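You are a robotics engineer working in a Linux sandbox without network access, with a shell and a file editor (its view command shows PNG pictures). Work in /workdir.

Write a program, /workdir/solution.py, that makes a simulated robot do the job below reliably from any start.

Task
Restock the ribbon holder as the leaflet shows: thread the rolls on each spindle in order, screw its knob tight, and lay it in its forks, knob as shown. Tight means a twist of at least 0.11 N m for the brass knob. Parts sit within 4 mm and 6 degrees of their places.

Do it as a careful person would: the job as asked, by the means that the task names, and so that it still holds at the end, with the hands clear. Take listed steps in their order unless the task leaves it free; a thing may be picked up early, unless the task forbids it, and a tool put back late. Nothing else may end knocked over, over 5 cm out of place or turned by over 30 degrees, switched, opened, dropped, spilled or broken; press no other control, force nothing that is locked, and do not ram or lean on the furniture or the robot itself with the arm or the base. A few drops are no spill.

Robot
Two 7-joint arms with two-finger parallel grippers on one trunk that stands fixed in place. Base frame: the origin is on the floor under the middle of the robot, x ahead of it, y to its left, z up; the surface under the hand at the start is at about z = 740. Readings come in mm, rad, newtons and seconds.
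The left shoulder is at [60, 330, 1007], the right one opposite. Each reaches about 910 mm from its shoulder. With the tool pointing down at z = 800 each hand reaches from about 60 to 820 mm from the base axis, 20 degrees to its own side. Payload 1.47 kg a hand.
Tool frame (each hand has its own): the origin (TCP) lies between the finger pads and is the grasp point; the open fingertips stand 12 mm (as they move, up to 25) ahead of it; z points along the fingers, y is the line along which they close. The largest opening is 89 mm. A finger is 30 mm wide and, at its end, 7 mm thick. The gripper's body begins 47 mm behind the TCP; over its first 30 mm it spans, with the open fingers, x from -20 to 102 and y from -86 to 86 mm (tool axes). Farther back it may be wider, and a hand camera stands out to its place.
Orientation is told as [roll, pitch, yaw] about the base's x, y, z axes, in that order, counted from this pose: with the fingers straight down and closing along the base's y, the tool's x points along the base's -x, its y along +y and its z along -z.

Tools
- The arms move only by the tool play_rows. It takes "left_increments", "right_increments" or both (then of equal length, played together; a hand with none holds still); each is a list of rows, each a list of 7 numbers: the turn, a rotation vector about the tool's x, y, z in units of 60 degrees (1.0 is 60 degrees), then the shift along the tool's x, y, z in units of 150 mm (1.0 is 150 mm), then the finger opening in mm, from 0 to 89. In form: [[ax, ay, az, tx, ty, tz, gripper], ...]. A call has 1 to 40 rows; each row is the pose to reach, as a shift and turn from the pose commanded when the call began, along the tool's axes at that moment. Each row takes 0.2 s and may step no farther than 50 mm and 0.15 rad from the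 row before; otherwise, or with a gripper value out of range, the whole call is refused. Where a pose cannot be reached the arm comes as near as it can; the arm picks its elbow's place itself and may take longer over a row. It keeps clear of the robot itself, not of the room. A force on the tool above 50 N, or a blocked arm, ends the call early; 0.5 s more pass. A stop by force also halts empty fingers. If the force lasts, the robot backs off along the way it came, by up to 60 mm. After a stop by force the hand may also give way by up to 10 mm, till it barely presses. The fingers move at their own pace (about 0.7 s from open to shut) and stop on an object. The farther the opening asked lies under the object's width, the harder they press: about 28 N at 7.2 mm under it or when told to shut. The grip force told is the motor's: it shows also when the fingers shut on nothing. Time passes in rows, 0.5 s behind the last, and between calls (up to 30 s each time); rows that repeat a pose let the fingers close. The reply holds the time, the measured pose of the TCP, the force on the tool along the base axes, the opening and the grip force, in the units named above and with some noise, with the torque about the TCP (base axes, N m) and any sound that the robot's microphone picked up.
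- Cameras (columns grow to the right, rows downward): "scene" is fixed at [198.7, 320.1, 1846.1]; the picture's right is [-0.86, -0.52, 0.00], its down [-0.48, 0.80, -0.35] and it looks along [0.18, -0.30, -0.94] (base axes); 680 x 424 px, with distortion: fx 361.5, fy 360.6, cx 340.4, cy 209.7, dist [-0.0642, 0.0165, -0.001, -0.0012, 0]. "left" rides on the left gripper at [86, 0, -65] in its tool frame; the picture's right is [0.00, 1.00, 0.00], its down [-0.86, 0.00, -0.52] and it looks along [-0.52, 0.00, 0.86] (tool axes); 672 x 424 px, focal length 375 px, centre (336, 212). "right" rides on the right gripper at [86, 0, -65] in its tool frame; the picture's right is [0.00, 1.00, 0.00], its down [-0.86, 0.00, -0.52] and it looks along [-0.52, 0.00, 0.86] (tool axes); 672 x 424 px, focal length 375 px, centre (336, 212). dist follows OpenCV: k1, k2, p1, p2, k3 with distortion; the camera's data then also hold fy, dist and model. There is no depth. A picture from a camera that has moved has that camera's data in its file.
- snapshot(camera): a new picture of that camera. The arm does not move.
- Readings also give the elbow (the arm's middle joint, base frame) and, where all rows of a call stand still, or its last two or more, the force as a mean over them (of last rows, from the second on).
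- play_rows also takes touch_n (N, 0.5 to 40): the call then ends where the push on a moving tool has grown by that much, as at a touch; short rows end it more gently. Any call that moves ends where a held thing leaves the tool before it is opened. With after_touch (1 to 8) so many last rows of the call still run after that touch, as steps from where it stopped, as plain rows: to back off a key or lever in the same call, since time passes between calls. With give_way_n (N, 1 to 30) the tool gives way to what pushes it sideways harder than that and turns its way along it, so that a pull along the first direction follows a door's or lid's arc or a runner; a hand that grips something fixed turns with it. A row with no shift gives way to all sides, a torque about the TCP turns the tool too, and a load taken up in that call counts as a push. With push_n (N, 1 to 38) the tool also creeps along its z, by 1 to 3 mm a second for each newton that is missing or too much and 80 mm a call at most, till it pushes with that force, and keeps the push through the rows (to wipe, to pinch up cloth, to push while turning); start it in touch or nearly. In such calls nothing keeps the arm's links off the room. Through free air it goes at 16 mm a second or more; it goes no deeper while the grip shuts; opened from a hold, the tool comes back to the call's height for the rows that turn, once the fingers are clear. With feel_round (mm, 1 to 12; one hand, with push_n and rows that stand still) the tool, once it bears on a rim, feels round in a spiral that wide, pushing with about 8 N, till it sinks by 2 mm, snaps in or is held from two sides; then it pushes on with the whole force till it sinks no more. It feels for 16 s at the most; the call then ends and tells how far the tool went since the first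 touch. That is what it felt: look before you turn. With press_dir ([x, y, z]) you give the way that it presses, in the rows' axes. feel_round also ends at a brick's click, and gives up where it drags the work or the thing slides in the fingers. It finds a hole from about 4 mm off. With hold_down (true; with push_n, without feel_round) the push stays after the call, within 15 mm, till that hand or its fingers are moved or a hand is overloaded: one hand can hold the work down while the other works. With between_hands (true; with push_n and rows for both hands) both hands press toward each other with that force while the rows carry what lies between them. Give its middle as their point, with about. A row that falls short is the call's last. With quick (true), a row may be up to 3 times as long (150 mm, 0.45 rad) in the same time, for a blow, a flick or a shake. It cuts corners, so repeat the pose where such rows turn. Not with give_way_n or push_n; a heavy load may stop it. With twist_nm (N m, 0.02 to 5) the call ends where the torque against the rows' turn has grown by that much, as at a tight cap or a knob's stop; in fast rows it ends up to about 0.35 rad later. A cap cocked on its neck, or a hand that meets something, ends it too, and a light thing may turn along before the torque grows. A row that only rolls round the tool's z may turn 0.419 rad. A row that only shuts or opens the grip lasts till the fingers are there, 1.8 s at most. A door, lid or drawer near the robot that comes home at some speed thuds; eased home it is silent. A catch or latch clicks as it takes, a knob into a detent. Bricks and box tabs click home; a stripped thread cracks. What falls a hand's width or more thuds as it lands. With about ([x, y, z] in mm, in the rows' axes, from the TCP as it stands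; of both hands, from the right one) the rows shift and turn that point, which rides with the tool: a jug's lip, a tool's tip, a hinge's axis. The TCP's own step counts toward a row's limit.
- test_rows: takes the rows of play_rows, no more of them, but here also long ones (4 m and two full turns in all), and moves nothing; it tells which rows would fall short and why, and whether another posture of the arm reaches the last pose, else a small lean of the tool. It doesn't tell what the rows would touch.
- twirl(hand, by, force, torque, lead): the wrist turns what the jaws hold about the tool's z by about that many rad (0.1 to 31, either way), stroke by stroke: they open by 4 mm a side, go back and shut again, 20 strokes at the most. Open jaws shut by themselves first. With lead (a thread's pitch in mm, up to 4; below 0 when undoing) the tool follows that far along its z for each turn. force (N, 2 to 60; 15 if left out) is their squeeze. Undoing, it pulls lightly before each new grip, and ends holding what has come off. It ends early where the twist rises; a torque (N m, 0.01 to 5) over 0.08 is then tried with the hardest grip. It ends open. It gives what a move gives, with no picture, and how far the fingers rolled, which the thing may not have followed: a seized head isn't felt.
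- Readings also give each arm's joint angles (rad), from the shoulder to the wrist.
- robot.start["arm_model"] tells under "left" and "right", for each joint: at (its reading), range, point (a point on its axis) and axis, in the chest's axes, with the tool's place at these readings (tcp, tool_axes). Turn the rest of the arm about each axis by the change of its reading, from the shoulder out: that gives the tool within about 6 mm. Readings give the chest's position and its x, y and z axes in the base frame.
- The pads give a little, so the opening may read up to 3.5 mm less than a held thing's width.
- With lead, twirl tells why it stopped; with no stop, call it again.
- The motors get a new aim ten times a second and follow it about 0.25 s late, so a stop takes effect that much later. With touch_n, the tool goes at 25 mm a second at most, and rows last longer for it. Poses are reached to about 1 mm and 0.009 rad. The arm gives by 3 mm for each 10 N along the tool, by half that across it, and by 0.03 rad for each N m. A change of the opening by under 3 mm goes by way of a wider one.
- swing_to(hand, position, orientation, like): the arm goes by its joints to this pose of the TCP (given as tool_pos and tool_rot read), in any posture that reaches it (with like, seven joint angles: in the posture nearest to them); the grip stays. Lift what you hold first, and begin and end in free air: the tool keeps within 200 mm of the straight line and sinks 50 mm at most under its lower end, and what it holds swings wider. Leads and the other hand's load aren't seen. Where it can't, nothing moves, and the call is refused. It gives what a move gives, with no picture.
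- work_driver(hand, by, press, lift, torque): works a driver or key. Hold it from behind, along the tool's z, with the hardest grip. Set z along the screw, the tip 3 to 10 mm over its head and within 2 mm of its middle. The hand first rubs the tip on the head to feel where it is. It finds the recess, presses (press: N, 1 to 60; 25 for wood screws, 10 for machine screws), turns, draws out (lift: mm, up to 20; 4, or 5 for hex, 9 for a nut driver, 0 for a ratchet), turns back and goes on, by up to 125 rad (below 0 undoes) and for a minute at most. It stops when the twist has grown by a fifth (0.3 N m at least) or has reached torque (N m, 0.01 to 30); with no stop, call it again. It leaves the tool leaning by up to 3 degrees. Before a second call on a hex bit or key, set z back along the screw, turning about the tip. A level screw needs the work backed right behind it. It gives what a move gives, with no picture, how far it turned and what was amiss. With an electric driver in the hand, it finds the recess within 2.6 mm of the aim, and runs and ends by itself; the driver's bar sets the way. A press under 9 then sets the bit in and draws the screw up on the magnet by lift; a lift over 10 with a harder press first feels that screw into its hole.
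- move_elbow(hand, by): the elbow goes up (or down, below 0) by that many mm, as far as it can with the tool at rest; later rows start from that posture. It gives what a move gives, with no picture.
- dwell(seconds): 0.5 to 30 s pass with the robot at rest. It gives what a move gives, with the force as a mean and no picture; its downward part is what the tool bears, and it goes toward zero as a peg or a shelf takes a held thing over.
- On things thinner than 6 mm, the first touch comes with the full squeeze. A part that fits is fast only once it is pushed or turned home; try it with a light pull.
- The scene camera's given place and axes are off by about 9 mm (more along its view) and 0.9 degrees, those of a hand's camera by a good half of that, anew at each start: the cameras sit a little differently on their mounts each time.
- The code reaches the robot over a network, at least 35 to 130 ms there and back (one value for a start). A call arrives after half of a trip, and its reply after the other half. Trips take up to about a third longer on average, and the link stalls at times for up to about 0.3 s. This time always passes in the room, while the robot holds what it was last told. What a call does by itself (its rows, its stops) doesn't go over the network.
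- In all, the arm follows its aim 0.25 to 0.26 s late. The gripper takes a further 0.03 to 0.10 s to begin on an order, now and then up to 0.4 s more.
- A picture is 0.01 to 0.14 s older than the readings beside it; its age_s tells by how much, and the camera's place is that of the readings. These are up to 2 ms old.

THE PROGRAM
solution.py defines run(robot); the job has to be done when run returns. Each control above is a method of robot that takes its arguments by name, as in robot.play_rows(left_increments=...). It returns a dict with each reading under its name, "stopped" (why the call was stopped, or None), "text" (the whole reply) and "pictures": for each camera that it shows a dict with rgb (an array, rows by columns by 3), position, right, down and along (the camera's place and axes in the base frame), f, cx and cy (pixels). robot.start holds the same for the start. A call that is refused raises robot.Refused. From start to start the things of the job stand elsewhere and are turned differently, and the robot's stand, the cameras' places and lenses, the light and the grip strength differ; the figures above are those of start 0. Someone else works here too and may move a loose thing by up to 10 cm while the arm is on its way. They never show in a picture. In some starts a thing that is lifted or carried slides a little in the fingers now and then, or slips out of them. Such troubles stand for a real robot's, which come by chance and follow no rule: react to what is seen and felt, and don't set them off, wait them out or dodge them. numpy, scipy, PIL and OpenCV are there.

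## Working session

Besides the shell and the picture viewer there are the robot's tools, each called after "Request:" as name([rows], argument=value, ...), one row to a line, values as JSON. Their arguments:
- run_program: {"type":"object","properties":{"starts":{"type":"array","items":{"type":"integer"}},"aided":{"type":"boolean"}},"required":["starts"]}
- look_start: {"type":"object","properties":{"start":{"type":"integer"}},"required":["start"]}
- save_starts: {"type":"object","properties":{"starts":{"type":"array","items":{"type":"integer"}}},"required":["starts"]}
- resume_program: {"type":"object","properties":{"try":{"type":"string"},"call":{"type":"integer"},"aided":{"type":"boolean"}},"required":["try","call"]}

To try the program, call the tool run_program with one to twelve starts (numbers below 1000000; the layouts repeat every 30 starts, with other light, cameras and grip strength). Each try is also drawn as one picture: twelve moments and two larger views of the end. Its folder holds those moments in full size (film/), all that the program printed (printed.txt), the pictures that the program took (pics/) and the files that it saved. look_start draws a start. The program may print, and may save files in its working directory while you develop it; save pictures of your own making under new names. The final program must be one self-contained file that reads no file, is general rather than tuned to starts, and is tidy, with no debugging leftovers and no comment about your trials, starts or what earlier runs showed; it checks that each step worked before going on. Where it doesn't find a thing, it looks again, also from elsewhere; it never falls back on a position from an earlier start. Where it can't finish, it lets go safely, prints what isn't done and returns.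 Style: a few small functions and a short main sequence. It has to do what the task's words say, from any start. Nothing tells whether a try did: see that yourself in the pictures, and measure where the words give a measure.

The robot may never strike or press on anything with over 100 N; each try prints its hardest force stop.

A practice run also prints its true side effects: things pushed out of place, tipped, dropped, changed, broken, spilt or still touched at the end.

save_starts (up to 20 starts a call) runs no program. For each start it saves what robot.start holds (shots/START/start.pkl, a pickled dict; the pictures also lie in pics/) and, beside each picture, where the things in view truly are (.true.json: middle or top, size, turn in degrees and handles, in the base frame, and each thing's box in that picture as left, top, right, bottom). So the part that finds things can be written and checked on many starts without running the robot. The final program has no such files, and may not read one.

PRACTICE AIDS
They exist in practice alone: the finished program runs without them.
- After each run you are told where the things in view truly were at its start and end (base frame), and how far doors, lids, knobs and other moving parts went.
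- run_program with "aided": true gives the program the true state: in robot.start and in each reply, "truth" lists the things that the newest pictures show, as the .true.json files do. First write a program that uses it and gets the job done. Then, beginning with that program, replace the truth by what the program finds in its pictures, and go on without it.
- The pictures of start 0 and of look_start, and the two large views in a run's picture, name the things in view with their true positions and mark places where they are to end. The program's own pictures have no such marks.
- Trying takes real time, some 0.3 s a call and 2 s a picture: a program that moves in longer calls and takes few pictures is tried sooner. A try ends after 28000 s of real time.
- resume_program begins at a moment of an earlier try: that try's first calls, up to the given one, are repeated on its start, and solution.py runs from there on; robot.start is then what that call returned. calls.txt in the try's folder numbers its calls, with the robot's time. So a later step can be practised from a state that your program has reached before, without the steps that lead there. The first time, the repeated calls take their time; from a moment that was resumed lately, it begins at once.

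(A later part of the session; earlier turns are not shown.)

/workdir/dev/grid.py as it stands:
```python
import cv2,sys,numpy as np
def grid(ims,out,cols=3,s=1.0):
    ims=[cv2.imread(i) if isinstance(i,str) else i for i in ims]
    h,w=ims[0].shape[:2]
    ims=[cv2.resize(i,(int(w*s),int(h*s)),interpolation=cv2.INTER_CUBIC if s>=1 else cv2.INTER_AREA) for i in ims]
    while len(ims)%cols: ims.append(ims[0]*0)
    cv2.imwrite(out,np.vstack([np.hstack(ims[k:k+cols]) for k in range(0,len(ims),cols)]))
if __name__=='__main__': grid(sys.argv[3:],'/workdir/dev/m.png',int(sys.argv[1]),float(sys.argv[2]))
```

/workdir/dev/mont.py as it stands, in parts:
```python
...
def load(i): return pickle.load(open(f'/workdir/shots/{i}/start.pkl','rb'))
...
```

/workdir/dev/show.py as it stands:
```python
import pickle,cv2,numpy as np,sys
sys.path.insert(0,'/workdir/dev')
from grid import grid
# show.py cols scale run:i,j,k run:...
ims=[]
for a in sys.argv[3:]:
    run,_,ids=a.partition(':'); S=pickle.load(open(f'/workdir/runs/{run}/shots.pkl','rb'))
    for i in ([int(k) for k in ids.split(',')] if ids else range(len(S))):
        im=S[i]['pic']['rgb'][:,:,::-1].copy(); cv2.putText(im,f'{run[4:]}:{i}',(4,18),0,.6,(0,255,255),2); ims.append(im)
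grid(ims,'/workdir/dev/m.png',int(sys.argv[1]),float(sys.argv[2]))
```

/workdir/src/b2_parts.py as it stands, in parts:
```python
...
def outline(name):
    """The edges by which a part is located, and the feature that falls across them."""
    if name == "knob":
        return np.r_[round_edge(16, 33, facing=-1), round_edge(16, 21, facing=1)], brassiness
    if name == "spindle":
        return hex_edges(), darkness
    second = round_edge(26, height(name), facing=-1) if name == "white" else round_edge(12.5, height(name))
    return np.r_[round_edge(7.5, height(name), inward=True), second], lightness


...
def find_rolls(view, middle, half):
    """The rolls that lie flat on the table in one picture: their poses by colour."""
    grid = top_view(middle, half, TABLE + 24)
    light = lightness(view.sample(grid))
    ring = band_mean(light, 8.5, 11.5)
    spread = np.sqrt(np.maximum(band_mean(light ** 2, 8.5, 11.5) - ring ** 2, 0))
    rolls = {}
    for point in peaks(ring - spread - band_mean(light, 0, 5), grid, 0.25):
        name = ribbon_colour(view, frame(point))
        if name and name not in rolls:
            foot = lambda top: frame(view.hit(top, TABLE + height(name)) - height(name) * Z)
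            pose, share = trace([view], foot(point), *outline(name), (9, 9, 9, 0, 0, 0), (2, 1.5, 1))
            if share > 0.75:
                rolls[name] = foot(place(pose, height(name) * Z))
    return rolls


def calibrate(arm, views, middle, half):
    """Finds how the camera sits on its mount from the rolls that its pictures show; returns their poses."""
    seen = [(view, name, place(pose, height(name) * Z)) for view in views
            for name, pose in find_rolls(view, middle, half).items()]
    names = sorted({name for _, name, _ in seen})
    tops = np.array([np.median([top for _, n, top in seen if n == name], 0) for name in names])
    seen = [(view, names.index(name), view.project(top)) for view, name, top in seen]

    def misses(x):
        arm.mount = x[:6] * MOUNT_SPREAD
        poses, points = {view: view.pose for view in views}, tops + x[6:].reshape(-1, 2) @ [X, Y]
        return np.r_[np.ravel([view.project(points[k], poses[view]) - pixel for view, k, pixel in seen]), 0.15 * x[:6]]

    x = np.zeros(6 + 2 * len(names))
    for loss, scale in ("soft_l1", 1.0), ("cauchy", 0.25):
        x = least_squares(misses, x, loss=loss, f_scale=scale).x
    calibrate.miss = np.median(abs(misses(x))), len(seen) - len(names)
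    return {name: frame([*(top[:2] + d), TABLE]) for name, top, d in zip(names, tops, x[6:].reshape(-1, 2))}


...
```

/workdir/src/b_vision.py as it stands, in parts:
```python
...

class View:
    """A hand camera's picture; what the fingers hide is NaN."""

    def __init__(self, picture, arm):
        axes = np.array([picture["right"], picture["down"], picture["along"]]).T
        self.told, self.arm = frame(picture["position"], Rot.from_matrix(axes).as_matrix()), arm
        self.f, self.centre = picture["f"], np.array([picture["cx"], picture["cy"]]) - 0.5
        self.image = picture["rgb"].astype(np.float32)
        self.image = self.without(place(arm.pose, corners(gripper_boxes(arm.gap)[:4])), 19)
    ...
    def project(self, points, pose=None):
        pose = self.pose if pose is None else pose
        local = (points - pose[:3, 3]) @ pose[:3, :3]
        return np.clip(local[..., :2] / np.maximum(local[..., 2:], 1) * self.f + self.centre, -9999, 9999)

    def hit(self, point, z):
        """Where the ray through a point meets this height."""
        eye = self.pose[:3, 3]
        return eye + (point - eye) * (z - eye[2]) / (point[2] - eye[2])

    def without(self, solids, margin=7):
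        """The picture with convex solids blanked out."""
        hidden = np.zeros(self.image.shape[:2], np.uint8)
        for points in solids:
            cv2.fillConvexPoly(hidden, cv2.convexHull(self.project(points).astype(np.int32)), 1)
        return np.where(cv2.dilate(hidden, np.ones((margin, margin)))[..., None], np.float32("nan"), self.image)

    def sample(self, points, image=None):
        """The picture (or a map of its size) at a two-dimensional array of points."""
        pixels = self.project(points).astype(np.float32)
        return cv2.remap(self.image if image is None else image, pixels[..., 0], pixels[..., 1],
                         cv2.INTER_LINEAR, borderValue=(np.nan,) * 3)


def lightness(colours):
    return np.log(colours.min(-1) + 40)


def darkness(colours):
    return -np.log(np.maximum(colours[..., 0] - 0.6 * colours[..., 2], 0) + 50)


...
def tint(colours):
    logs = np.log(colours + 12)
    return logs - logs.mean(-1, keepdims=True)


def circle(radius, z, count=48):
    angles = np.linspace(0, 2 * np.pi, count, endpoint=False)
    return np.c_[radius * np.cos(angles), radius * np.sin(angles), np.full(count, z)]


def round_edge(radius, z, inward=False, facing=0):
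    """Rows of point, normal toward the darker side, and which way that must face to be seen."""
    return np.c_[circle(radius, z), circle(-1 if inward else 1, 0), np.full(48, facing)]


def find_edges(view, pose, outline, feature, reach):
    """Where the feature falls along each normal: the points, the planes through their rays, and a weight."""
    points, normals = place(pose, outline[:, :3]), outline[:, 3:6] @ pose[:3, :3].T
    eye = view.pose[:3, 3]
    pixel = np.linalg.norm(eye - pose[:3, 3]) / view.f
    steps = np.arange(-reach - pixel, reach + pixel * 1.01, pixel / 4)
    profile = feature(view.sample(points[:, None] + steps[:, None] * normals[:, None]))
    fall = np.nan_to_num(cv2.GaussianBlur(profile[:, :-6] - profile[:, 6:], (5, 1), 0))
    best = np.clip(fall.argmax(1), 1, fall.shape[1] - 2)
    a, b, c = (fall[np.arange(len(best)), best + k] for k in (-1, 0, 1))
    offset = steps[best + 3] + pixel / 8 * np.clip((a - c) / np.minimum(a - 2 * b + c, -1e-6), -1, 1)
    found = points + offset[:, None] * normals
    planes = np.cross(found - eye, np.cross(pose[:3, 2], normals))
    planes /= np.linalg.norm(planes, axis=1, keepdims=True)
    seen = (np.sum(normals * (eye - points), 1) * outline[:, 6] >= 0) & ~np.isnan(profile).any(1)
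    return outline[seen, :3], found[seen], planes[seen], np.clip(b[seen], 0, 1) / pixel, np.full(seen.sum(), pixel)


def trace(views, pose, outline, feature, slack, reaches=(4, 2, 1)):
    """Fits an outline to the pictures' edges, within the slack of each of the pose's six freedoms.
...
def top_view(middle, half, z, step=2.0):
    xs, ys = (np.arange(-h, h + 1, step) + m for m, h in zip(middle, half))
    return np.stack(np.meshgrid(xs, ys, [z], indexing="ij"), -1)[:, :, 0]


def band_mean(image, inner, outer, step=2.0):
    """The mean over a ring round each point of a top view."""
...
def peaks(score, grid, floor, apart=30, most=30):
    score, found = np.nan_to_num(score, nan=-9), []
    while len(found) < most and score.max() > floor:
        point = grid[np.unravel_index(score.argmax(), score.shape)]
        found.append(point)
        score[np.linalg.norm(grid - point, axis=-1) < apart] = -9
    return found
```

View /workdir/dev/m.png

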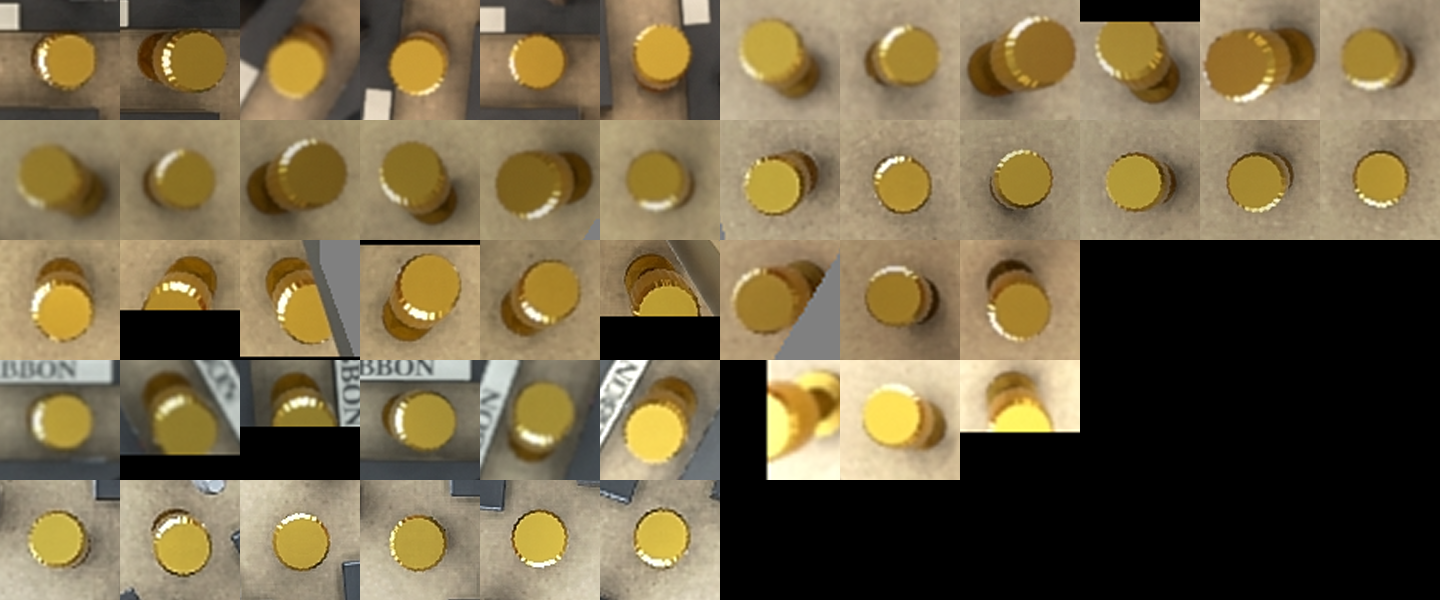

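```bash
cd /workdir; df -h . | tail -1; rm src/b2_parts.py src/c_bench.py
cat > src/a_motion.py <<'E'
"""Restocks the ribbon holder: seats both spindles in their sockets, then for each one threads its rolls,
screws its knob tight and lays it in its forks. Lengths are in mm, poses are 4 x 4 matrices in the base frame."""
import cv2
import numpy as np
from scipy.optimize import least_squares
from scipy.spatial.transform import Rotation as Rot

X, Y, Z = np.eye(3)
inv, norm = np.linalg.inv, np.linalg.norm


class Mishap(Exception):
    """A step went wrong and may be tried again."""


class Unfinished(Exception):
    """A step can't be done."""


# ---------------------------------------------------------------- geometry

def unit(v):
    return np.asarray(v, float) / norm(v)


def turn(axis, degrees):
    return Rot.from_rotvec(np.radians(degrees) * np.asarray(axis, float)).as_matrix()


def upright(axis):
    """The least rotation that takes the base's z to this axis."""
    side = np.cross(Z, axis)
    return turn(unit(side) if norm(side) > 1e-9 else X, np.degrees(np.arctan2(norm(side), axis[2])))


def frame(point=(0, 0, 0), axes=np.eye(3)):
    pose = np.eye(4)
    pose[:3, :3], pose[:3, 3] = axes, point
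    return pose


def place(pose, points):
    return np.asarray(points, float) @ pose[:3, :3].T + pose[:3, 3]


def shifted(pose, by):
    return frame(pose[:3, 3] + by, pose[:3, :3])


def raised(pose, z):
    return shifted(pose, max(z - pose[2, 3], 0) * Z)


def spun(pose, degrees):
    return pose @ frame(axes=turn(Z, degrees))


def twist(pose, six):
    """A pose shifted and turned a little, along its own axes."""
    return pose @ frame(six[:3], Rot.from_rotvec(six[3:]).as_matrix())


def difference(a, b):
    """The twist that takes one pose to another."""
    step = inv(a) @ b
    return np.r_[step[:3, 3], Rot.from_matrix(step[:3, :3]).as_rotvec()]


def line(a, b, step=40):
    six = difference(a, b)
    count = int(max(norm(six[:3]) / step, norm(six[3:]) / 0.14)) + 1
    return [twist(a, six * k / count) for k in range(1, count + 1)]


def circle(radius, z, count=48):
    angles = np.linspace(0, 2 * np.pi, count, endpoint=False)
    return np.c_[radius * np.cos(angles), radius * np.sin(angles), np.full(count, z)]


def corners(boxes):
    picks = np.array(np.meshgrid([0, 1], [0, 1], [0, 1])).reshape(3, 8).T
    return np.where(picks, boxes[:, None, 1], boxes[:, None, 0])


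def filled(low, high, spacing=11):
    """Points all through a box."""
    spans = [np.linspace(a, b, int((b - a) / spacing) + 2) for a, b in zip(low, high)]
    return np.stack(np.meshgrid(*spans), -1).reshape(-1, 3)


# ---------------------------------------------------------------- the arms

DOWN = np.diag([-1.0, 1.0, -1.0])
CAMERA, ALONG = np.array([86, 0, -65.0]), unit([-0.52, 0, 0.86])
MOST_STRETCH = 616


def tool(heading, tilt):
    """Tool axes with the camera toward this heading, and raised by this tilt (degrees)."""
    return turn(Z, heading - 180) @ turn(Y, tilt) @ DOWN


def finger_reach(gap):
    """How far the fingertips stand ahead of the TCP at this opening."""
    return np.sqrt(55 ** 2 - (gap / 2 - 9) ** 2) - 30


def gripper_boxes(gap):
    """The hand as boxes (low corner, high corner) in the tool frame; the first four are the fingers."""
    tip, y = finger_reach(gap), gap / 2
    boxes = [[(-15, y, tip - 18), (15, y + 8, tip)], [(-15, y, -50), (15, y + 18, tip - 18)]]
    boxes += [[(a[0], -b[1], a[2]), (b[0], -a[1], b[2])] for a, b in boxes]
    return np.array(boxes + [[(-20, -y - 42, -95), (20, y + 42, -47)], [(-30, -56, -125), (30, 56, -85)],
                             [(-46, -56, -300), (46, 56, -125)], [(30, -15, -130), (90, 15, -88)],
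                             [(76, -15, -100), (112, 15, -60)]], float)


class Arm:
    def __init__(self, robot, side):
        self.robot, self.side, self.sign = robot, side, 1 if side == "left" else -1
        model = robot.start["arm_model"][side]
        self.shoulder = np.add(model["point"][0], robot.start["chest position"])
        self.roll_sign = np.sign(np.dot(model["axis"][6], model["tool_axes"][2]))
        self.opening, self.parked = 89, False
        self.load = self.in_hand = None  # the part held, and its pose in the tool frame
        self.mount, self.table_tint, self.bench = np.zeros(6), None, None  # as this arm's camera finds them
        self.read(robot.start)

    def read(self, reply):
        def get(name):
            return reply[f"{self.side}_{name}"]
        self.pose = frame(get("tool_pos"), Rot.from_euler("xyz", get("tool_rot")).as_matrix() @ DOWN)
        self.gap, self.joints, self.stopped = get("finger_gap"), get("joint angles"), reply["stopped"]

    def stretch(self, pose):
        """The distance from shoulder to wrist that a pose needs."""
        wrist = (place(pose, [0, 0, -247]) - self.shoulder) @ pose[:3, :3]
        return np.hypot(np.hypot(wrist[0], wrist[1]) - 76, wrist[2])

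    def within_reach(self, pose):
        inward = unit((self.shoulder - pose[:3, 3]) * [1, 1, 0])
        for _ in range(4):
            pose = shifted(pose, max(self.stretch(pose) - MOST_STRETCH - 2, 0) * inward)
        return pose

    def polar(self, pose):
        """A pose as distance, bearing and height from the shoulder, the tool's lean and its roll."""
        x, y, z = pose[:3, 3] - self.shoulder
        bearing = np.degrees(np.arctan2(y, x))
        axes = turn(Z, -bearing) @ pose[:3, :3]
        lean = upright(-axes[:, 2])
        camera = lean.T @ axes[:, 0]
        return np.array([np.hypot(x, y), bearing, z, *Rot.from_matrix(lean).as_rotvec()[:2],
                         np.degrees(np.arctan2(camera[1], camera[0]))])

    def unpolar(self, distance, bearing, z, lean_x, lean_y, roll):
        outward, lean = turn(Z, bearing), Rot.from_rotvec([lean_x, lean_y, 0]).as_matrix()
        return frame(self.shoulder + outward @ [distance, 0, z], outward @ lean @ tool(roll, 0))

    def arc(self, start, goal, step=40):
        """Poses on an arc round the shoulder that never winds the wrist up."""
        a, b = self.polar(start), self.polar(goal)
        if abs(a[5]) > 90 and a[5] * self.roll_sign * self.joints[6] > 0 and abs(self.joints[6]) > 1.5:
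            a[5] -= 360 * np.sign(a[5])
        d = b - a
        length = norm([d[0], np.radians(d[1]) * max(a[0], b[0]), d[2]])
        count = int(max(length / step, (norm(d[3:5]) + np.radians(abs(d[5]) + abs(d[1]))) / 0.14)) + 1
        return [self.unpolar(*a + d * k / count) for k in range(1, count + 1)]

    def play(self, poses, **options):
        """Plays poses as rows; tells whether they all ran."""
        for k in range(0, len(poses), 40):
            steps = [difference(self.pose, pose) for pose in poses[k:k + 40]]
            rows = [[*s[3:] / np.radians(60), *s[:3] / 150, self.opening] for s in steps]
            self.read(self.robot.play_rows(**{self.side + "_increments": rows}, **options))
            self.check_load()
            if self.stopped:
                return False
        return True

    def check_load(self):
        if self.load and (self.gap < self.load.width - 7 or "left the" in str(self.stopped)):
            self.load.pose, name = self.pose @ self.in_hand, self.load.name
            self.load.lost, self.load = True, None
            raise Mishap(f"the {name} slipped out of the fingers")

    def move(self, goal, step=40, **options):
        return self.play(line(self.pose, goal, step) + [goal], **options)

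    def settle(self, goal, point=(0, 0, 0), tolerance=0.5):
        """Moves until a point of the tool reads as it would at the goal."""
        for _ in range(5):
            if norm((place(goal, point) - place(self.pose, point)) * [1, 1, 0.5]) < tolerance:
                return
            self.move(goal)

    def grip(self, opening):
        self.opening = opening
        self.play([self.pose] * 2)

    def look(self):
        return View(self.robot.snapshot(camera=self.side)["pictures"][self.side], self)
E
python3 - <<'E'
import re
s=open('/workdir/src/b_vision.py').read()
s='\n\n# ---------------------------------------------------------------- pictures\n\n'+s[s.index('class View'):]
s=s.replace('''def circle(radius, z, count=48):
    angles = np.linspace(0, 2 * np.pi, count, endpoint=False)
    return np.c_[radius * np.cos(angles), radius * np.sin(angles), np.full(count, z)]


''','').replace('np.linalg.norm','norm')
open('/workdir/src/b_vision.py','w').write(s)
E
cat > src/c_parts.py <<'E'


# ---------------------------------------------------------------- the parts

TABLE = 740.0
# The leaflet's rolls from the hex head on; colours are shares of a roll's white core.
NARROW = {"red": (0.75, 0.19, 0.24), "orange": (0.92, 0.50, 0.20), "yellow": (0.94, 0.89, 0.21),
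          "green": (0.22, 0.61, 0.33), "blue": (0.21, 0.38, 0.84), "purple": (0.46, 0.27, 0.73),
          "white": (0.95, 0.98, 1.00)}
WIDE = {"pink": (0.95, 0.60, 0.79), "teal": (0.16, 0.63, 0.67), "black": (0.19, 0.20, 0.22),
        "gold": (0.74, 0.62, 0.32), "brown": (0.40, 0.27, 0.22)}
RIBBONS = {**NARROW, **WIDE}
COLOURS = {**RIBBONS, "knob": (0.85, 0.68, 0.22), "spindle": (0.5, 0.5, 0.52), "table": (0.82, 0.76, 0.64)}
# Each part as cylinders along its z: radius, from, to.
SHAPES = {**{name: [(26, 0, 19.6)] for name in NARROW}, **{name: [(29, 0, 27.8)] for name in WIDE},
          "knob": [(14, 0, 3), (7.5, 3, 21), (16, 21, 33)],
          "spindle": [(22, 0, 7), (7.5, 7, 25), (14, 25, 28), (7, 28, 173), (4, 173, 183)]}
COLLAR, SHOULDER, TIP = 28, 173, 183
FLAT = (9, 9, 0, 0, 0, 0)


class Part:
    def __init__(self, name, pose=None, shape=None):
        self.name, self.pose, self.lost, self.loose = name, pose, pose is None, True
        self.kind = "roll" if name in RIBBONS else name
        self.shape = shape or SHAPES[name]
        self.height = self.shape[-1][2]
        self.width = 14 if name == "spindle" else 2 * max(radius for radius, _, _ in self.shape)

    def solids(self, pose=None, inset=0):
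        """Points on each of its cylinders."""
        pose = self.pose if pose is None else pose
        return [place(pose, np.vstack([circle(r, z, int(r * 0.7) + 2)
                                       for z in np.linspace(low + inset, high - inset, int((high - low) / 11) + 2)
                                       for r in np.arange(radius - inset, 2.5, -14)]))
                for radius, low, high in self.shape]

    def rests(self):
        """The poses in which it can rest on the table, standing first."""
        lean, z = {"knob": (84, 14), "spindle": (94.5, 20.5)}.get(self.name, (90, self.width / 2))
        lying = frame([0 if self.name == "spindle" else -self.height / 2, 0, z], turn(Y, lean))
        return [frame(), lying] + [frame(self.height * Z, turn(Y, 180))] * (self.name == "knob")


def height(name):
    return SHAPES[name][-1][2]


def hex_edges():
    side = np.array([[20, y, z, 1, 0, 0, facing] for y in np.linspace(-9, 9, 8) for z, facing in ((7, -1), (0, 1))])
    return np.vstack([np.c_[side[:, :3] @ turn(Z, a).T, side[:, 3:6] @ turn(Z, a).T, side[:, 6]]
                      for a in range(30, 390, 60)])


def outline(name):
    """The edges by which a part is located, and the feature that falls across them."""
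    if name == "knob":
        return np.r_[round_edge(15.5, 32.5, facing=-1), round_edge(14, 0, facing=1)], brassiness
    if name == "spindle":
        return hex_edges(), darkness
    second = round_edge(26, height(name), facing=-1) if name == "white" else round_edge(12.5, height(name))
    return np.r_[round_edge(7.5, height(name), inward=True), second], lightness


def ribbon_colour(view, top):
    """Which roll has its upper face here, if any."""
    core, ribbon = np.median(np.nan_to_num(view.sample(place(top, [circle(10, 0), circle(19, 0)]))), 1)
    misses = {name: norm(ribbon / (core + 1e-6) - colour) for name, colour in RIBBONS.items()}
    name = min(misses, key=misses.get)
    return name if misses[name] < 0.3 else None


def find_rolls(view, middle, half):
    """The rolls that lie flat on the table in one picture: their poses by colour."""
    grid = top_view(middle, half, TABLE + 24)
    light = lightness(view.sample(grid))
    ring = band_mean(light, 8.5, 11.5)
    spread = np.sqrt(np.maximum(band_mean(light ** 2, 8.5, 11.5) - ring ** 2, 0))
    rolls = {}
    for point in peaks(ring - spread - band_mean(light, 0, 5), grid, 0.25):
        name = ribbon_colour(view, frame(point))
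        if name and name not in rolls:
            top = height(name) * Z
            guess = frame(view.hit(point, TABLE + top[2]) - top)
            pose, share = trace([view], guess, *outline(name), (9, 9, 9, 0, 0, 0), (2, 1.5, 1))
            if share > 0.75:
                rolls[name] = frame(view.hit(place(pose, top), TABLE + top[2]) - top)
    return rolls


def calibrate(arm, views, middle, half):
    """Finds how the camera sits on its mount from the rolls that its pictures show; returns their poses."""
    seen = [(view, name, place(pose, height(name) * Z)) for view in views
            for name, pose in find_rolls(view, middle, half).items()]
    names = sorted({name for _, name, _ in seen})
    if len(seen) - len(names) < 4:
        raise Mishap("too few rolls are in view")
    tops = np.array([np.median([top for _, n, top in seen if n == name], 0) for name in names])
    seen = [(view, names.index(name), view.project(top)) for view, name, top in seen]

    def misses(x):
        arm.mount = x[:6] * [4, 4, 4, 0.01, 0.01, 0.01]
        poses, points = {view: view.pose for view in views}, tops + x[6:].reshape(-1, 2) @ [X, Y]
        return np.r_[np.ravel([view.project(points[k], poses[view]) - pixel for view, k, pixel in seen]), 0.15 * x[:6]]

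    x = np.zeros(6 + 2 * len(names))
    for loss, scale in ("soft_l1", 1.0), ("cauchy", 0.25):
        x = least_squares(misses, x, loss=loss, f_scale=scale).x
    misses(x)
    return {name: frame([*(top[:2] + d), TABLE]) for name, top, d in zip(names, tops, x[6:].reshape(-1, 2))}


def likeness(view, name, known):
    """A map of how far each pixel that no known solid explains has this part's colour rather than the table's."""
    wanted = tint(200 * np.array(COLOURS[name])) - tint(200 * np.array(COLOURS["table"]))
    share = (tint(view.without(known)) - view.arm.table_tint) @ wanted / (wanted @ wanted)
    return np.clip(2 * share - 0.4, 0, 1).astype(np.float32)


def support(maps, points):
    """For each row of points, how far the maps agree that they lie inside the part."""
    samples = np.concatenate([view.sample(points, image) for view, image in maps], 1)
    return np.nansum(samples, 1) / np.maximum(np.isfinite(samples).sum(1), 1.2 * points.shape[1])


def fit_rest(maps, points, seed, yaws):
    """The place and yaw near a seed at which the points have the most support."""
    moves = filled([-1] * 3, [1] * 3, 2)
    tries = np.array([[*seed[:2], yaw] for yaw in yaws])
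    for size in 8, 6, 4, 2, 1:
        tries = np.unique((tries[:, None] + size * moves * [1, 1, 0.5 * (len(yaws) > 1)]).reshape(-1, 3), axis=0)
        axes = Rot.from_euler("z", tries[:, 2:], degrees=True).as_matrix()
        scores = support(maps, points @ axes.transpose(0, 2, 1) + (tries * [1, 1, 0] + TABLE * Z)[:, None])
        tries = tries[np.argsort(-scores)[:6]]
    return scores.max(), frame([*tries[0, :2], TABLE], turn(Z, tries[0, 2]))


def find_part(views, part, known, spots):
    """Where a part rests, in any attitude, near one of the spots on the table; None if nowhere."""
    maps = [(view, likeness(view, part.name, known)) for view in views]
    core = np.r_[circle(3, 6, 3), circle(3, 12, 3)]
    coarse = np.concatenate([support(maps, chunk[:, None] + core) for chunk in np.array_split(spots, 4)])
    fits = []
    for seed in peaks(coarse, spots, 0.5, 25, 6):
        for k, rest in enumerate(part.rests()):
            solids = part.solids(rest, 1.2)
            points = np.vstack(solids[:3] if k == 0 else solids)
            score, pose = fit_rest(maps, points, seed, range(0, 360, 8) if k == 1 else [0])
            fits.append((score + 0.06 * (k == 0), pose @ rest))
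    score, pose = max(fits, key=lambda fit: fit[0], default=(0, None))
    find_part.fits = fits
    return pose if score > 0.7 else None


def find_tip(views, foot, half):
    """Where the pictures best agree on a spindle's bright stud above this foot, and how clearly."""
    grid = top_view(foot[:2], (half + 16, half + 16), foot[2] + TIP - 5, 1.0)
    maps = [lightness(view.sample(grid)) for view in views]
    contrast = np.clip([band_mean(m, 0, 4, 1.0) - band_mean(m, 10, 15, 1.0) for m in maps], -0.4, 0.4)
    count = np.isfinite(contrast).sum(0)
    score = np.nansum(contrast, 0) / np.maximum(count, 2) * (norm((grid - foot)[..., :2], axis=-1) <= half)
    return grid[np.unravel_index(score.argmax(), score.shape)], score.max()
E
cat > src/d_bench.py <<'E'


# ---------------------------------------------------------------- the bench
# Its frame lies on the table under the middle of the socket block, with x toward the holder.

BLOCK, PLATE = [(-32, -95, 0), (32, 95, 16)], [(75, -114, 0), (224, 114, 8)]
SOCKET_Y, SOCKET_FLOOR = 55, 4
FRONT_FORKS, BACK_FORKS = (110, 0, 56.5), (190, 0, 96.5)
FORK_Y = 84
FIXTURES = np.array([BLOCK, PLATE, [(-9, -113, 0), (9, 113, 5)], [(141, -137, 0), (159, 137, 5)]]
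                    + [[(x - 17, y - 3, 0), (x + 17, y + 3, z + 17)]
                       for x, _, z in (FRONT_FORKS, BACK_FORKS) for y in (-FORK_Y, FORK_Y)], float)


def plate_edges(low, high):
    """A plate's outline but for its screw tabs: upper edges where the side faces away, lower ones elsewhere."""
    middle, half, rows = np.add(low, high) * [0.5, 0.5, 0], np.subtract(high, low) / 2, []
    for across, along in (X, Y), (Y, X):
        for offset in np.arange(3 - half @ along, half @ along - 2, 6):
            if across is X or abs(offset) > 18:
                rows += [[*middle + sign * across * half + offset * along + z * Z, *sign * across, facing]
                         for sign in (-1, 1) for z, facing in ((high[2], -1), (0, 1))]
    return np.array(rows)


def spot_bench(view):
    """The bench's rough frame, from the dark pattern that block and holder make."""
    grid = top_view((600, 50), (400, 500), TABLE + 10, 4)
    dark = darkness(view.sample(grid))
    dark = np.nan_to_num(dark - np.nanmedian(dark))
    best = (0.25, None)
    for yaw in range(-30, 31, 5):
        points = (top_view((0, 0), (280, 200), 0, 4) @ turn(Z, yaw))[:, :, None, :2]
        low, high = FIXTURES[:2, 0, :2], FIXTURES[:2, 1, :2]
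        out = np.maximum(low - points, points - high).max(-1).min(-1)
        inside, around = out < 0, abs(out - 14) < 10
        score = cv2.filter2D(dark, -1, inside / inside.sum() - around / around.sum(), borderType=cv2.BORDER_CONSTANT)
        if score.max() > best[0]:
            best = score.max(), frame(grid[np.unravel_index(score.argmax(), score.shape)] - 10 * Z, turn(Z, yaw))
    return best[1]


def fit_bench(views, rough):
    edges = np.r_[plate_edges(*BLOCK), plate_edges(*PLATE)]
    pose, share = trace(views, rough, edges, darkness, (9, 9, 0, 0, 0, 0.1), (14, 6, 2, 1))
    if share < 0.5:
        raise Mishap("the holder's outline isn't clear")
    return pose


def table_tint(views, bench):
    grid = place(bench, top_view((50, 0), (200, 500), 0, 10))
    return np.nanmedian(tint(np.array([view.sample(grid) for view in views])).reshape(-1, 3), 0)


def map_table(views, bench):
    """The spots of the table top that parts may lie on, and points on what stands behind them (leaflet, cup)."""
    local = top_view((150, 0), (350, 650), 0, 5)
    grid = place(bench, local)
    bare = np.any([norm(tint(view.sample(grid)) - view.arm.table_tint, axis=-1) < 0.07 for view in views], 0)
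    bare |= (local[..., 0] < PLATE[1][0] + 10) & (abs(local[..., 0] - 100) < 140) & (abs(local[..., 1]) < 140)
    disc = cv2.getStructuringElement(cv2.MORPH_ELLIPSE, (17, 17))
    top = cv2.morphologyEx(cv2.medianBlur(bare.astype(np.uint8), 3), cv2.MORPH_CLOSE, disc)
    rim = (cv2.dilate(top, np.ones((3, 3))) > top) & (local[..., 0] > 170) & (abs(local[..., 1]) < 560)
    leaning_back = [(0.25 * max(z - 60, 0), 0, z) for z in range(0, 281, 20)]
    return grid[top > 0], place(bench, (local[rim][::3, None] + leaning_back).reshape(-1, 3))
E
cat > dev/lib.py <<'E'
import pickle,sys,glob,types,json,os,numpy as np,cv2,warnings
warnings.filterwarnings('ignore')
np.set_printoptions(suppress=True,linewidth=220,precision=1)
sys.path.insert(0,'/workdir/dev')
def source(): return ''.join(open(f).read() for f in sorted(glob.glob('/workdir/src/*.py')))
open('/tmp/all_src.py','w').write(source()); exec(compile(source(),'/tmp/all_src.py','exec'),globals())
from grid import grid as montage
def views_of(run):
    S=pickle.load(open(f'/workdir/runs/{run}/shots.pkl','rb')); arms={s:types.SimpleNamespace(side=s,mount=np.zeros(6)) for s in('left','right')}; V=[]
    for s in S:
        a=arms[s['cam']]; a.pose=s['pose']; a.gap=s['gap']; V.append(View(s['pic'],a)); V[-1].truth=s.get('truth')
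    return V,arms
RUNS=sorted(os.path.basename(f) for f in glob.glob('/workdir/runs/016_*'))
NAMES='red orange yellow green blue purple white pink teal black gold brown'.split()
def ordered(start):
    "all things in their true order (merge of partial lists)"
    L=[json.load(open(f'/workdir/shots/{start%30}/pics/000_{c}.true.json'))['things'] for c in ('scene','left','right')]
    for f in glob.glob(f'/workdir/runs/01[56]_start*/shots.pkl'):
        if int(f.split('start')[1].split('/')[0])%30==start%30:
            for s in pickle.load(open(f,'rb')):
                T=s['truth']
                if isinstance(T,dict): T=sum([v['things'] if isinstance(v,dict) else v for v in T.values() if isinstance(v,(list,dict))],[])
                L.append(T)
    return max(L,key=len)
def calibrated(run):
    V,arms=views_of(run)
    for s,m in pickle.load(open('/workdir/dev/cal.pkl','rb'))[run].items(): arms[s].mount=m
    return V,arms
def crop(v,c,mm=35,size=220,pts=(),img=None):
    uv=v.project(np.array(c,float)); r=mm*v.f/np.linalg.norm(v.pose[:3,3]-c); k=size/2/r
    if not(0<uv[0]<672 and 0<uv[1]<424): return None
    M=np.array([[k,0,size/2-k*uv[0]],[0,k,size/2-k*uv[1]]])
    im=cv2.warpAffine(np.nan_to_num(v.image[:,:,::-1] if img is None else img,nan=128).clip(0,255).astype(np.uint8),M,(size,size),flags=cv2.INTER_CUBIC)
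    if im.ndim==2: im=cv2.cvtColor(im,cv2.COLOR_GRAY2BGR)
    for P,col in pts:
        for q in v.project(P): cv2.circle(im,tuple(int(round(x)) for x in M@[*q,1]),1,col,-1)
    return im
E
cd dev; cat > w4.py <<'E'
from lib import *
import time
ims=[]
for run in RUNS:
    t0=time.time(); V,arms=views_of(run); T=ordered(int(run.split('start')[1])); B=spot_bench(V[0]); rolls={}
    for s,a in arms.items():
        v=[x for x in V if x.arm is a]
        rolls.update(calibrate(a,v,place(B,[80,0,0])[:2],(270,540))); a.bench=fit_bench(v,B); a.table_tint=table_tint(v,B)
    B=arms['left'].bench; spots,walls=map_table(V,B); parts=[Part(n,p) for n,p in rolls.items()]; o=[]
    for name in ('knob','knob','knob','spindle','spindle','spindle'):
        part=Part(name); known=list(place(B,corners(FIXTURES)))+[s for p in parts for s in p.solids()]
        pose=find_part(V,part,known,spots); sc=sorted([round(float(f[0]),2) for f in find_part.fits])[::-1][:3]
        if pose is None: o.append(f'{name[0]} none {sc}'); continue
        part.pose=pose; parts.append(part); c=place(pose,[0,0,part.height/2])
        e=min((c-t['centre'] for t in T if name in t['name']),key=norm); o.append(f'{name[0]} {sc} {e} z{pose[2,2]:.1f}')
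    print(run[4:],len(rolls),*o,f'{time.time()-t0:.0f}s',sep=' | ')
    print('     tips',[round(find_tip(V,place(B,[0,y,4]),3)[1],2) for y in(55,-55)],[(lambda t:((t[0]-p.pose[:3,3])[:2],round(t[1],2)))(find_tip(V,p.pose[:3,3],22)) for p in parts if p.name=='spindle'])
    g=place(B,top_view((150,0),(350,650),0,2.5))[::-1,::-1]; S=np.array([x.sample(g) for x in V]); im=np.nan_to_num(np.nanmedian(S,0))[:,:,::-1].astype(np.uint8).copy()
    for P,col in ((spots[::7],(0,160,0)),(walls[walls[:,2]<741],(0,0,255))):
        for x,y,_ in place(inv(B),P): cv2.circle(im,(int((650-y)/2.5),int((500-x)/2.5)),int(col[2]>0),col,-1)
    ims.append(im)
montage(ims,'m.png',3)
E
python3 w4.py
```

```text
/dev/vda        252G  2.0G   80G   3% /
start11 | 12 | k [1.01, 0.98, 0.94] [19.9  0.4  0.5] z1.0 | k [1.02, 0.97, 0.88] [10.9  0.4  0.5] z1.0 | k [0.96, 0.78, 0.75] [ 1.9 -0.6  0.5] z1.0 | s [1.06, 1.05, 1.04] [163.  213.3   0.5] z1.0 | s [1.05, 1.05, 1.04] [178.9  33.3   0.5] z1.0 | s [1.06, 1.04, 1.03] [183.9   3.3   0.5] z1.0 | 15s
     tips [np.float64(0.06), np.float64(0.38)] [(array([ -1., -19.]), np.float64(0.15)), (array([-15.,  16.]), np.float64(0.22)), (array([-16., -15.]), np.float64(0.28))]
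start15 | 12 | k [0.84, 0.8, 0.78] [2.3 1.7 0.5] z1.0 | k [0.8, 0.78, 0.69] [ 2.2 -5.2  0.5] z1.0 | k none [0.33, 0.27, 0.26] | s [1.05, 1.05, 1.05] [-182.7  -75.2    0.5] z1.0 | s [1.05, 1.05, 1.05] [-164.7  -91.2    0.5] z1.0 | s [1.05, 1.05, 1.05] [-148.8   49.8   78.5] z1.0 | 15s
     tips [np.float64(-0.0), np.float64(0.02)] [(array([13.,  2.]), np.float64(0.05)), (array([ 6., 19.]), np.float64(0.06)), (array([-20.,  -8.]), np.float64(0.09))]
start24 | 12 | k [0.77, 0.76, 0.76] [-1.3  0.5  0.5] z1.0 | k [0.76, 0.76, 0.59] [-0.7 -2.3  0.5] z-1.0 | k none [0.59, 0.55, 0.52] | s [1.04, 1.04, 1.04] [-447.7  -13.1    0.5] z1.0 | s [1.01, 0.99, 0.99] [ 76.4 127.5   0.5] z1.0 | s [0.99, 0.99, 0.98] [74.4 67.5  0.5] z1.0 | 12s
     tips [np.float64(0.01), np.float64(0.07)] [(array([ 4., 16.]), np.float64(0.14)), (array([-38., -38.]), np.float64(0.0)), (array([-38., -38.]), np.float64(0.0))]
start26 | 12 | k [0.86, 0.85, 0.79] [-0.  -0.8  0.5] z1.0 | k [0.85, 0.79, 0.72] [ 0.1 -0.9  0.5] z1.0 | k none [0.68, 0.58, 0.55] | s [1.06, 1.06, 1.06] [-199.   -57.    -1.5] z1.0 | s [1.05, 1.03, 1.02] [-196.   -79.    -1.5] z1.0 | s [1.04, 1.03, 1.02] [-198.9 -100.    -1.5] z1.0 | 11s
     tips [np.float64(0.04), np.float64(0.01)] [(array([-6., 14.]), np.float64(0.01)), (array([21., -6.]), np.float64(0.07)), (array([22.,  0.]), np.float64(0.02))]
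start36 | 12 | k [0.85, 0.79, 0.78] [-0.1 -1.3  0.5] z1.0 | k [0.78, 0.77, 0.64] [ 0.1 -0.3  0.5] z1.0 | k none [] | s [1.04, 1.01, 0.99] [-125.1  154.6    0.5] z1.0 | s [1.01, 1.0, 0.98] [-125.1  132.6    0.5] z1.0 | s [0.98, 0.98, 0.96] [-124.1  189.6    0.5] z1.0 | 12s
     tips [np.float64(0.05), np.float64(0.11)] [(array([21.,  6.]), np.float64(0.02)), (array([21.,  6.]), np.float64(0.01)), (array([21., -5.]), np.float64(0.01))]
start37 | 12 | k [0.87, 0.86, 0.81] [0.3 0.1 0.5] z1.0 | k [0.78, 0.78, 0.69] [1.3 1.1 0.5] z1.0 | k none [] | s [1.03, 0.95, 0.95] [-180.9 -435.7    0.5] z1.0 | s [1.0, 1.0, 0.95] [-178.9 -409.8    0.5] z1.0 | s [0.96, 0.95, 0.95] [-179.8 -385.8    0.5] z1.0 | 10s
     tips [np.float64(-0.0), np.float64(-0.0)] [(array([-19., -10.]), np.float64(0.1)), (array([11., 19.]), np.float64(0.03)), (array([-16.,  14.]), np.float64(0.09))]
start38 | 12 | k [0.87, 0.86, 0.85] [13.7  1.4 -0.3] z0.1 | k [0.95, 0.82, 0.78] [2.6 1.4 0.5] z1.0 | k [0.78, 0.78, 0.77] [-0.4  0.3  0.5] z1.0 | s [1.06, 1.06, 1.06] [-74.7 352.1   0.5] z1.0 | s [1.06, 1.06, 1.06] [-93.6 344.1   0.5] z1.0 | s [1.06, 1.06, 1.06] [-94.6 330.1   0.5] z1.0 | 10s
     tips [np.float64(0.02), np.float64(0.2)] [(array([ 4., 16.]), np.float64(0.13)), (array([22.,  0.]), np.float64(0.08)), (array([22.,  0.]), np.float64(0.05))]
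start39 | 12 | k [0.84, 0.84, 0.73] [1.  0.8 0.5] z1.0 | k [0.71, 0.64, 0.64] [351.5 234.3   0.5] z1.0 | k none [0.51, 0.44, 0.38] | s [1.05, 1.05, 1.03] [181.6 329.3   0.5] z1.0 | s [1.05, 1.03, 1.02] [ 320.6 -187.7    0.5] z1.0 | s [1.03, 1.02, 1.0] [ 353.5 -107.7    0.5] z1.0 | 11s
     tips [np.float64(-0.0), np.float64(0.05)] [(array([-19., -11.]), np.float64(0.27)), (array([  4., -20.]), np.float64(0.27)), (array([-8., -5.]), np.float64(0.19))]
start4 | 12 | k [1.0, 1.0, 0.92] [-21.5  -9.1  -0.3] z0.1 | k [0.9, 0.9, 0.9] [-11.6  -1.2   0.5] z1.0 | k [0.91, 0.85, 0.79] [-2.5 -1.2  0.5] z1.0 | s [1.05, 1.05, 1.02] [-160.2  124.4    0.5] z1.0 | s [1.02, 1.02, 0.98] [273.   28.1   0.5] z1.0 | s [1.06, 1.0, 1.0] [ 209.6 -253.8    0.5] z1.0 | 11s
     tips [np.float64(0.0), np.float64(0.05)] [(array([ -6., -13.]), np.float64(0.13)), (array([ 2., 21.]), np.float64(0.25)), (array([ -7., -20.]), np.float64(0.2))]
```

View /workdir/dev/m.png

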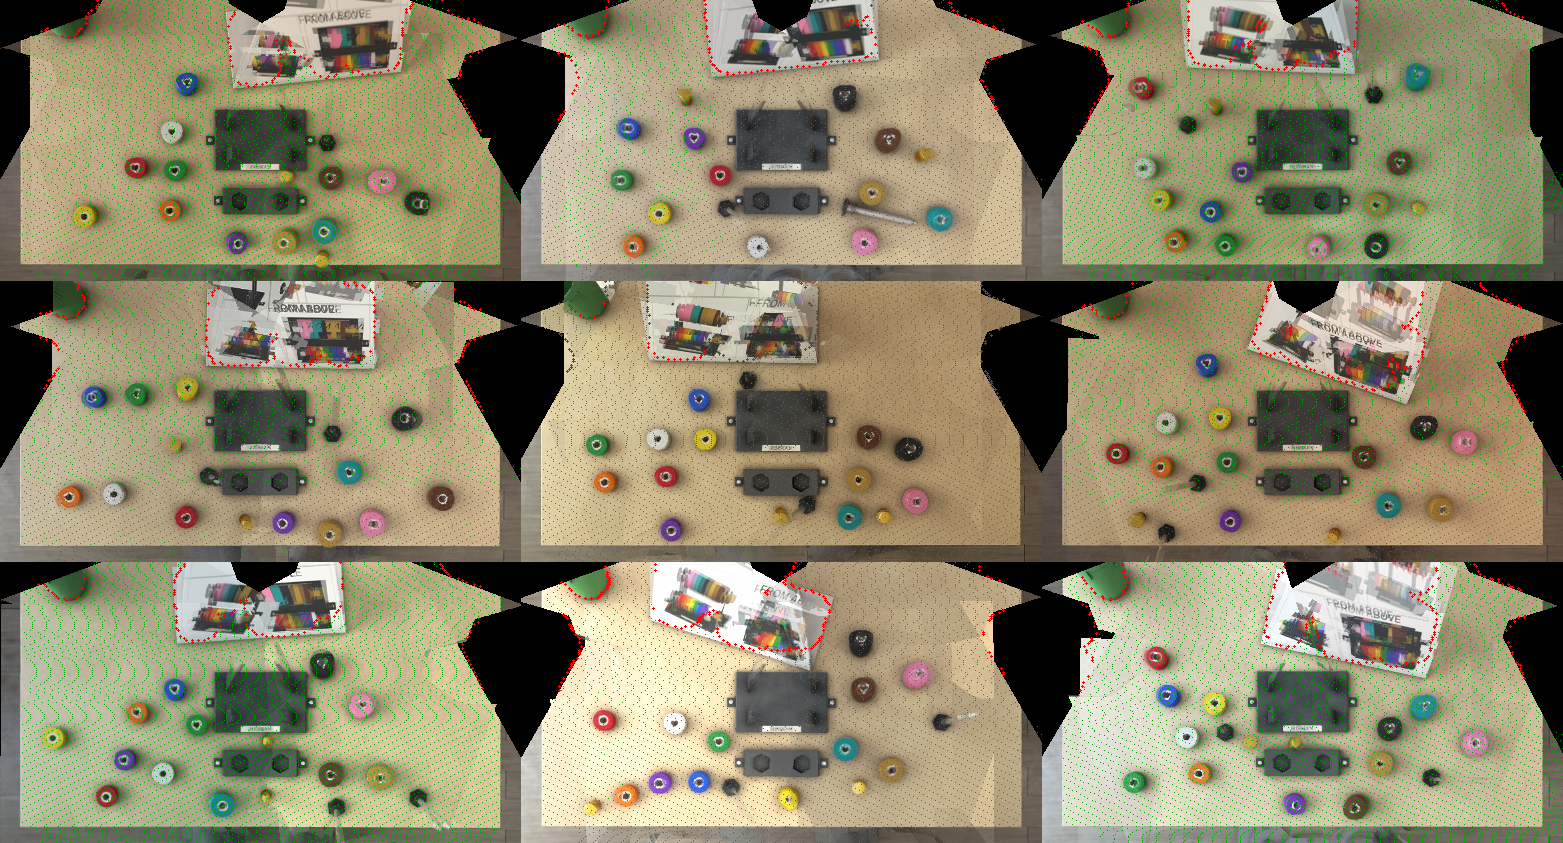

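```bash
cd /workdir; python3 dev/show.py 3 0.75 016_start39:0,1,2,4,5,6,7,9,10
```

```text
(no output)
```

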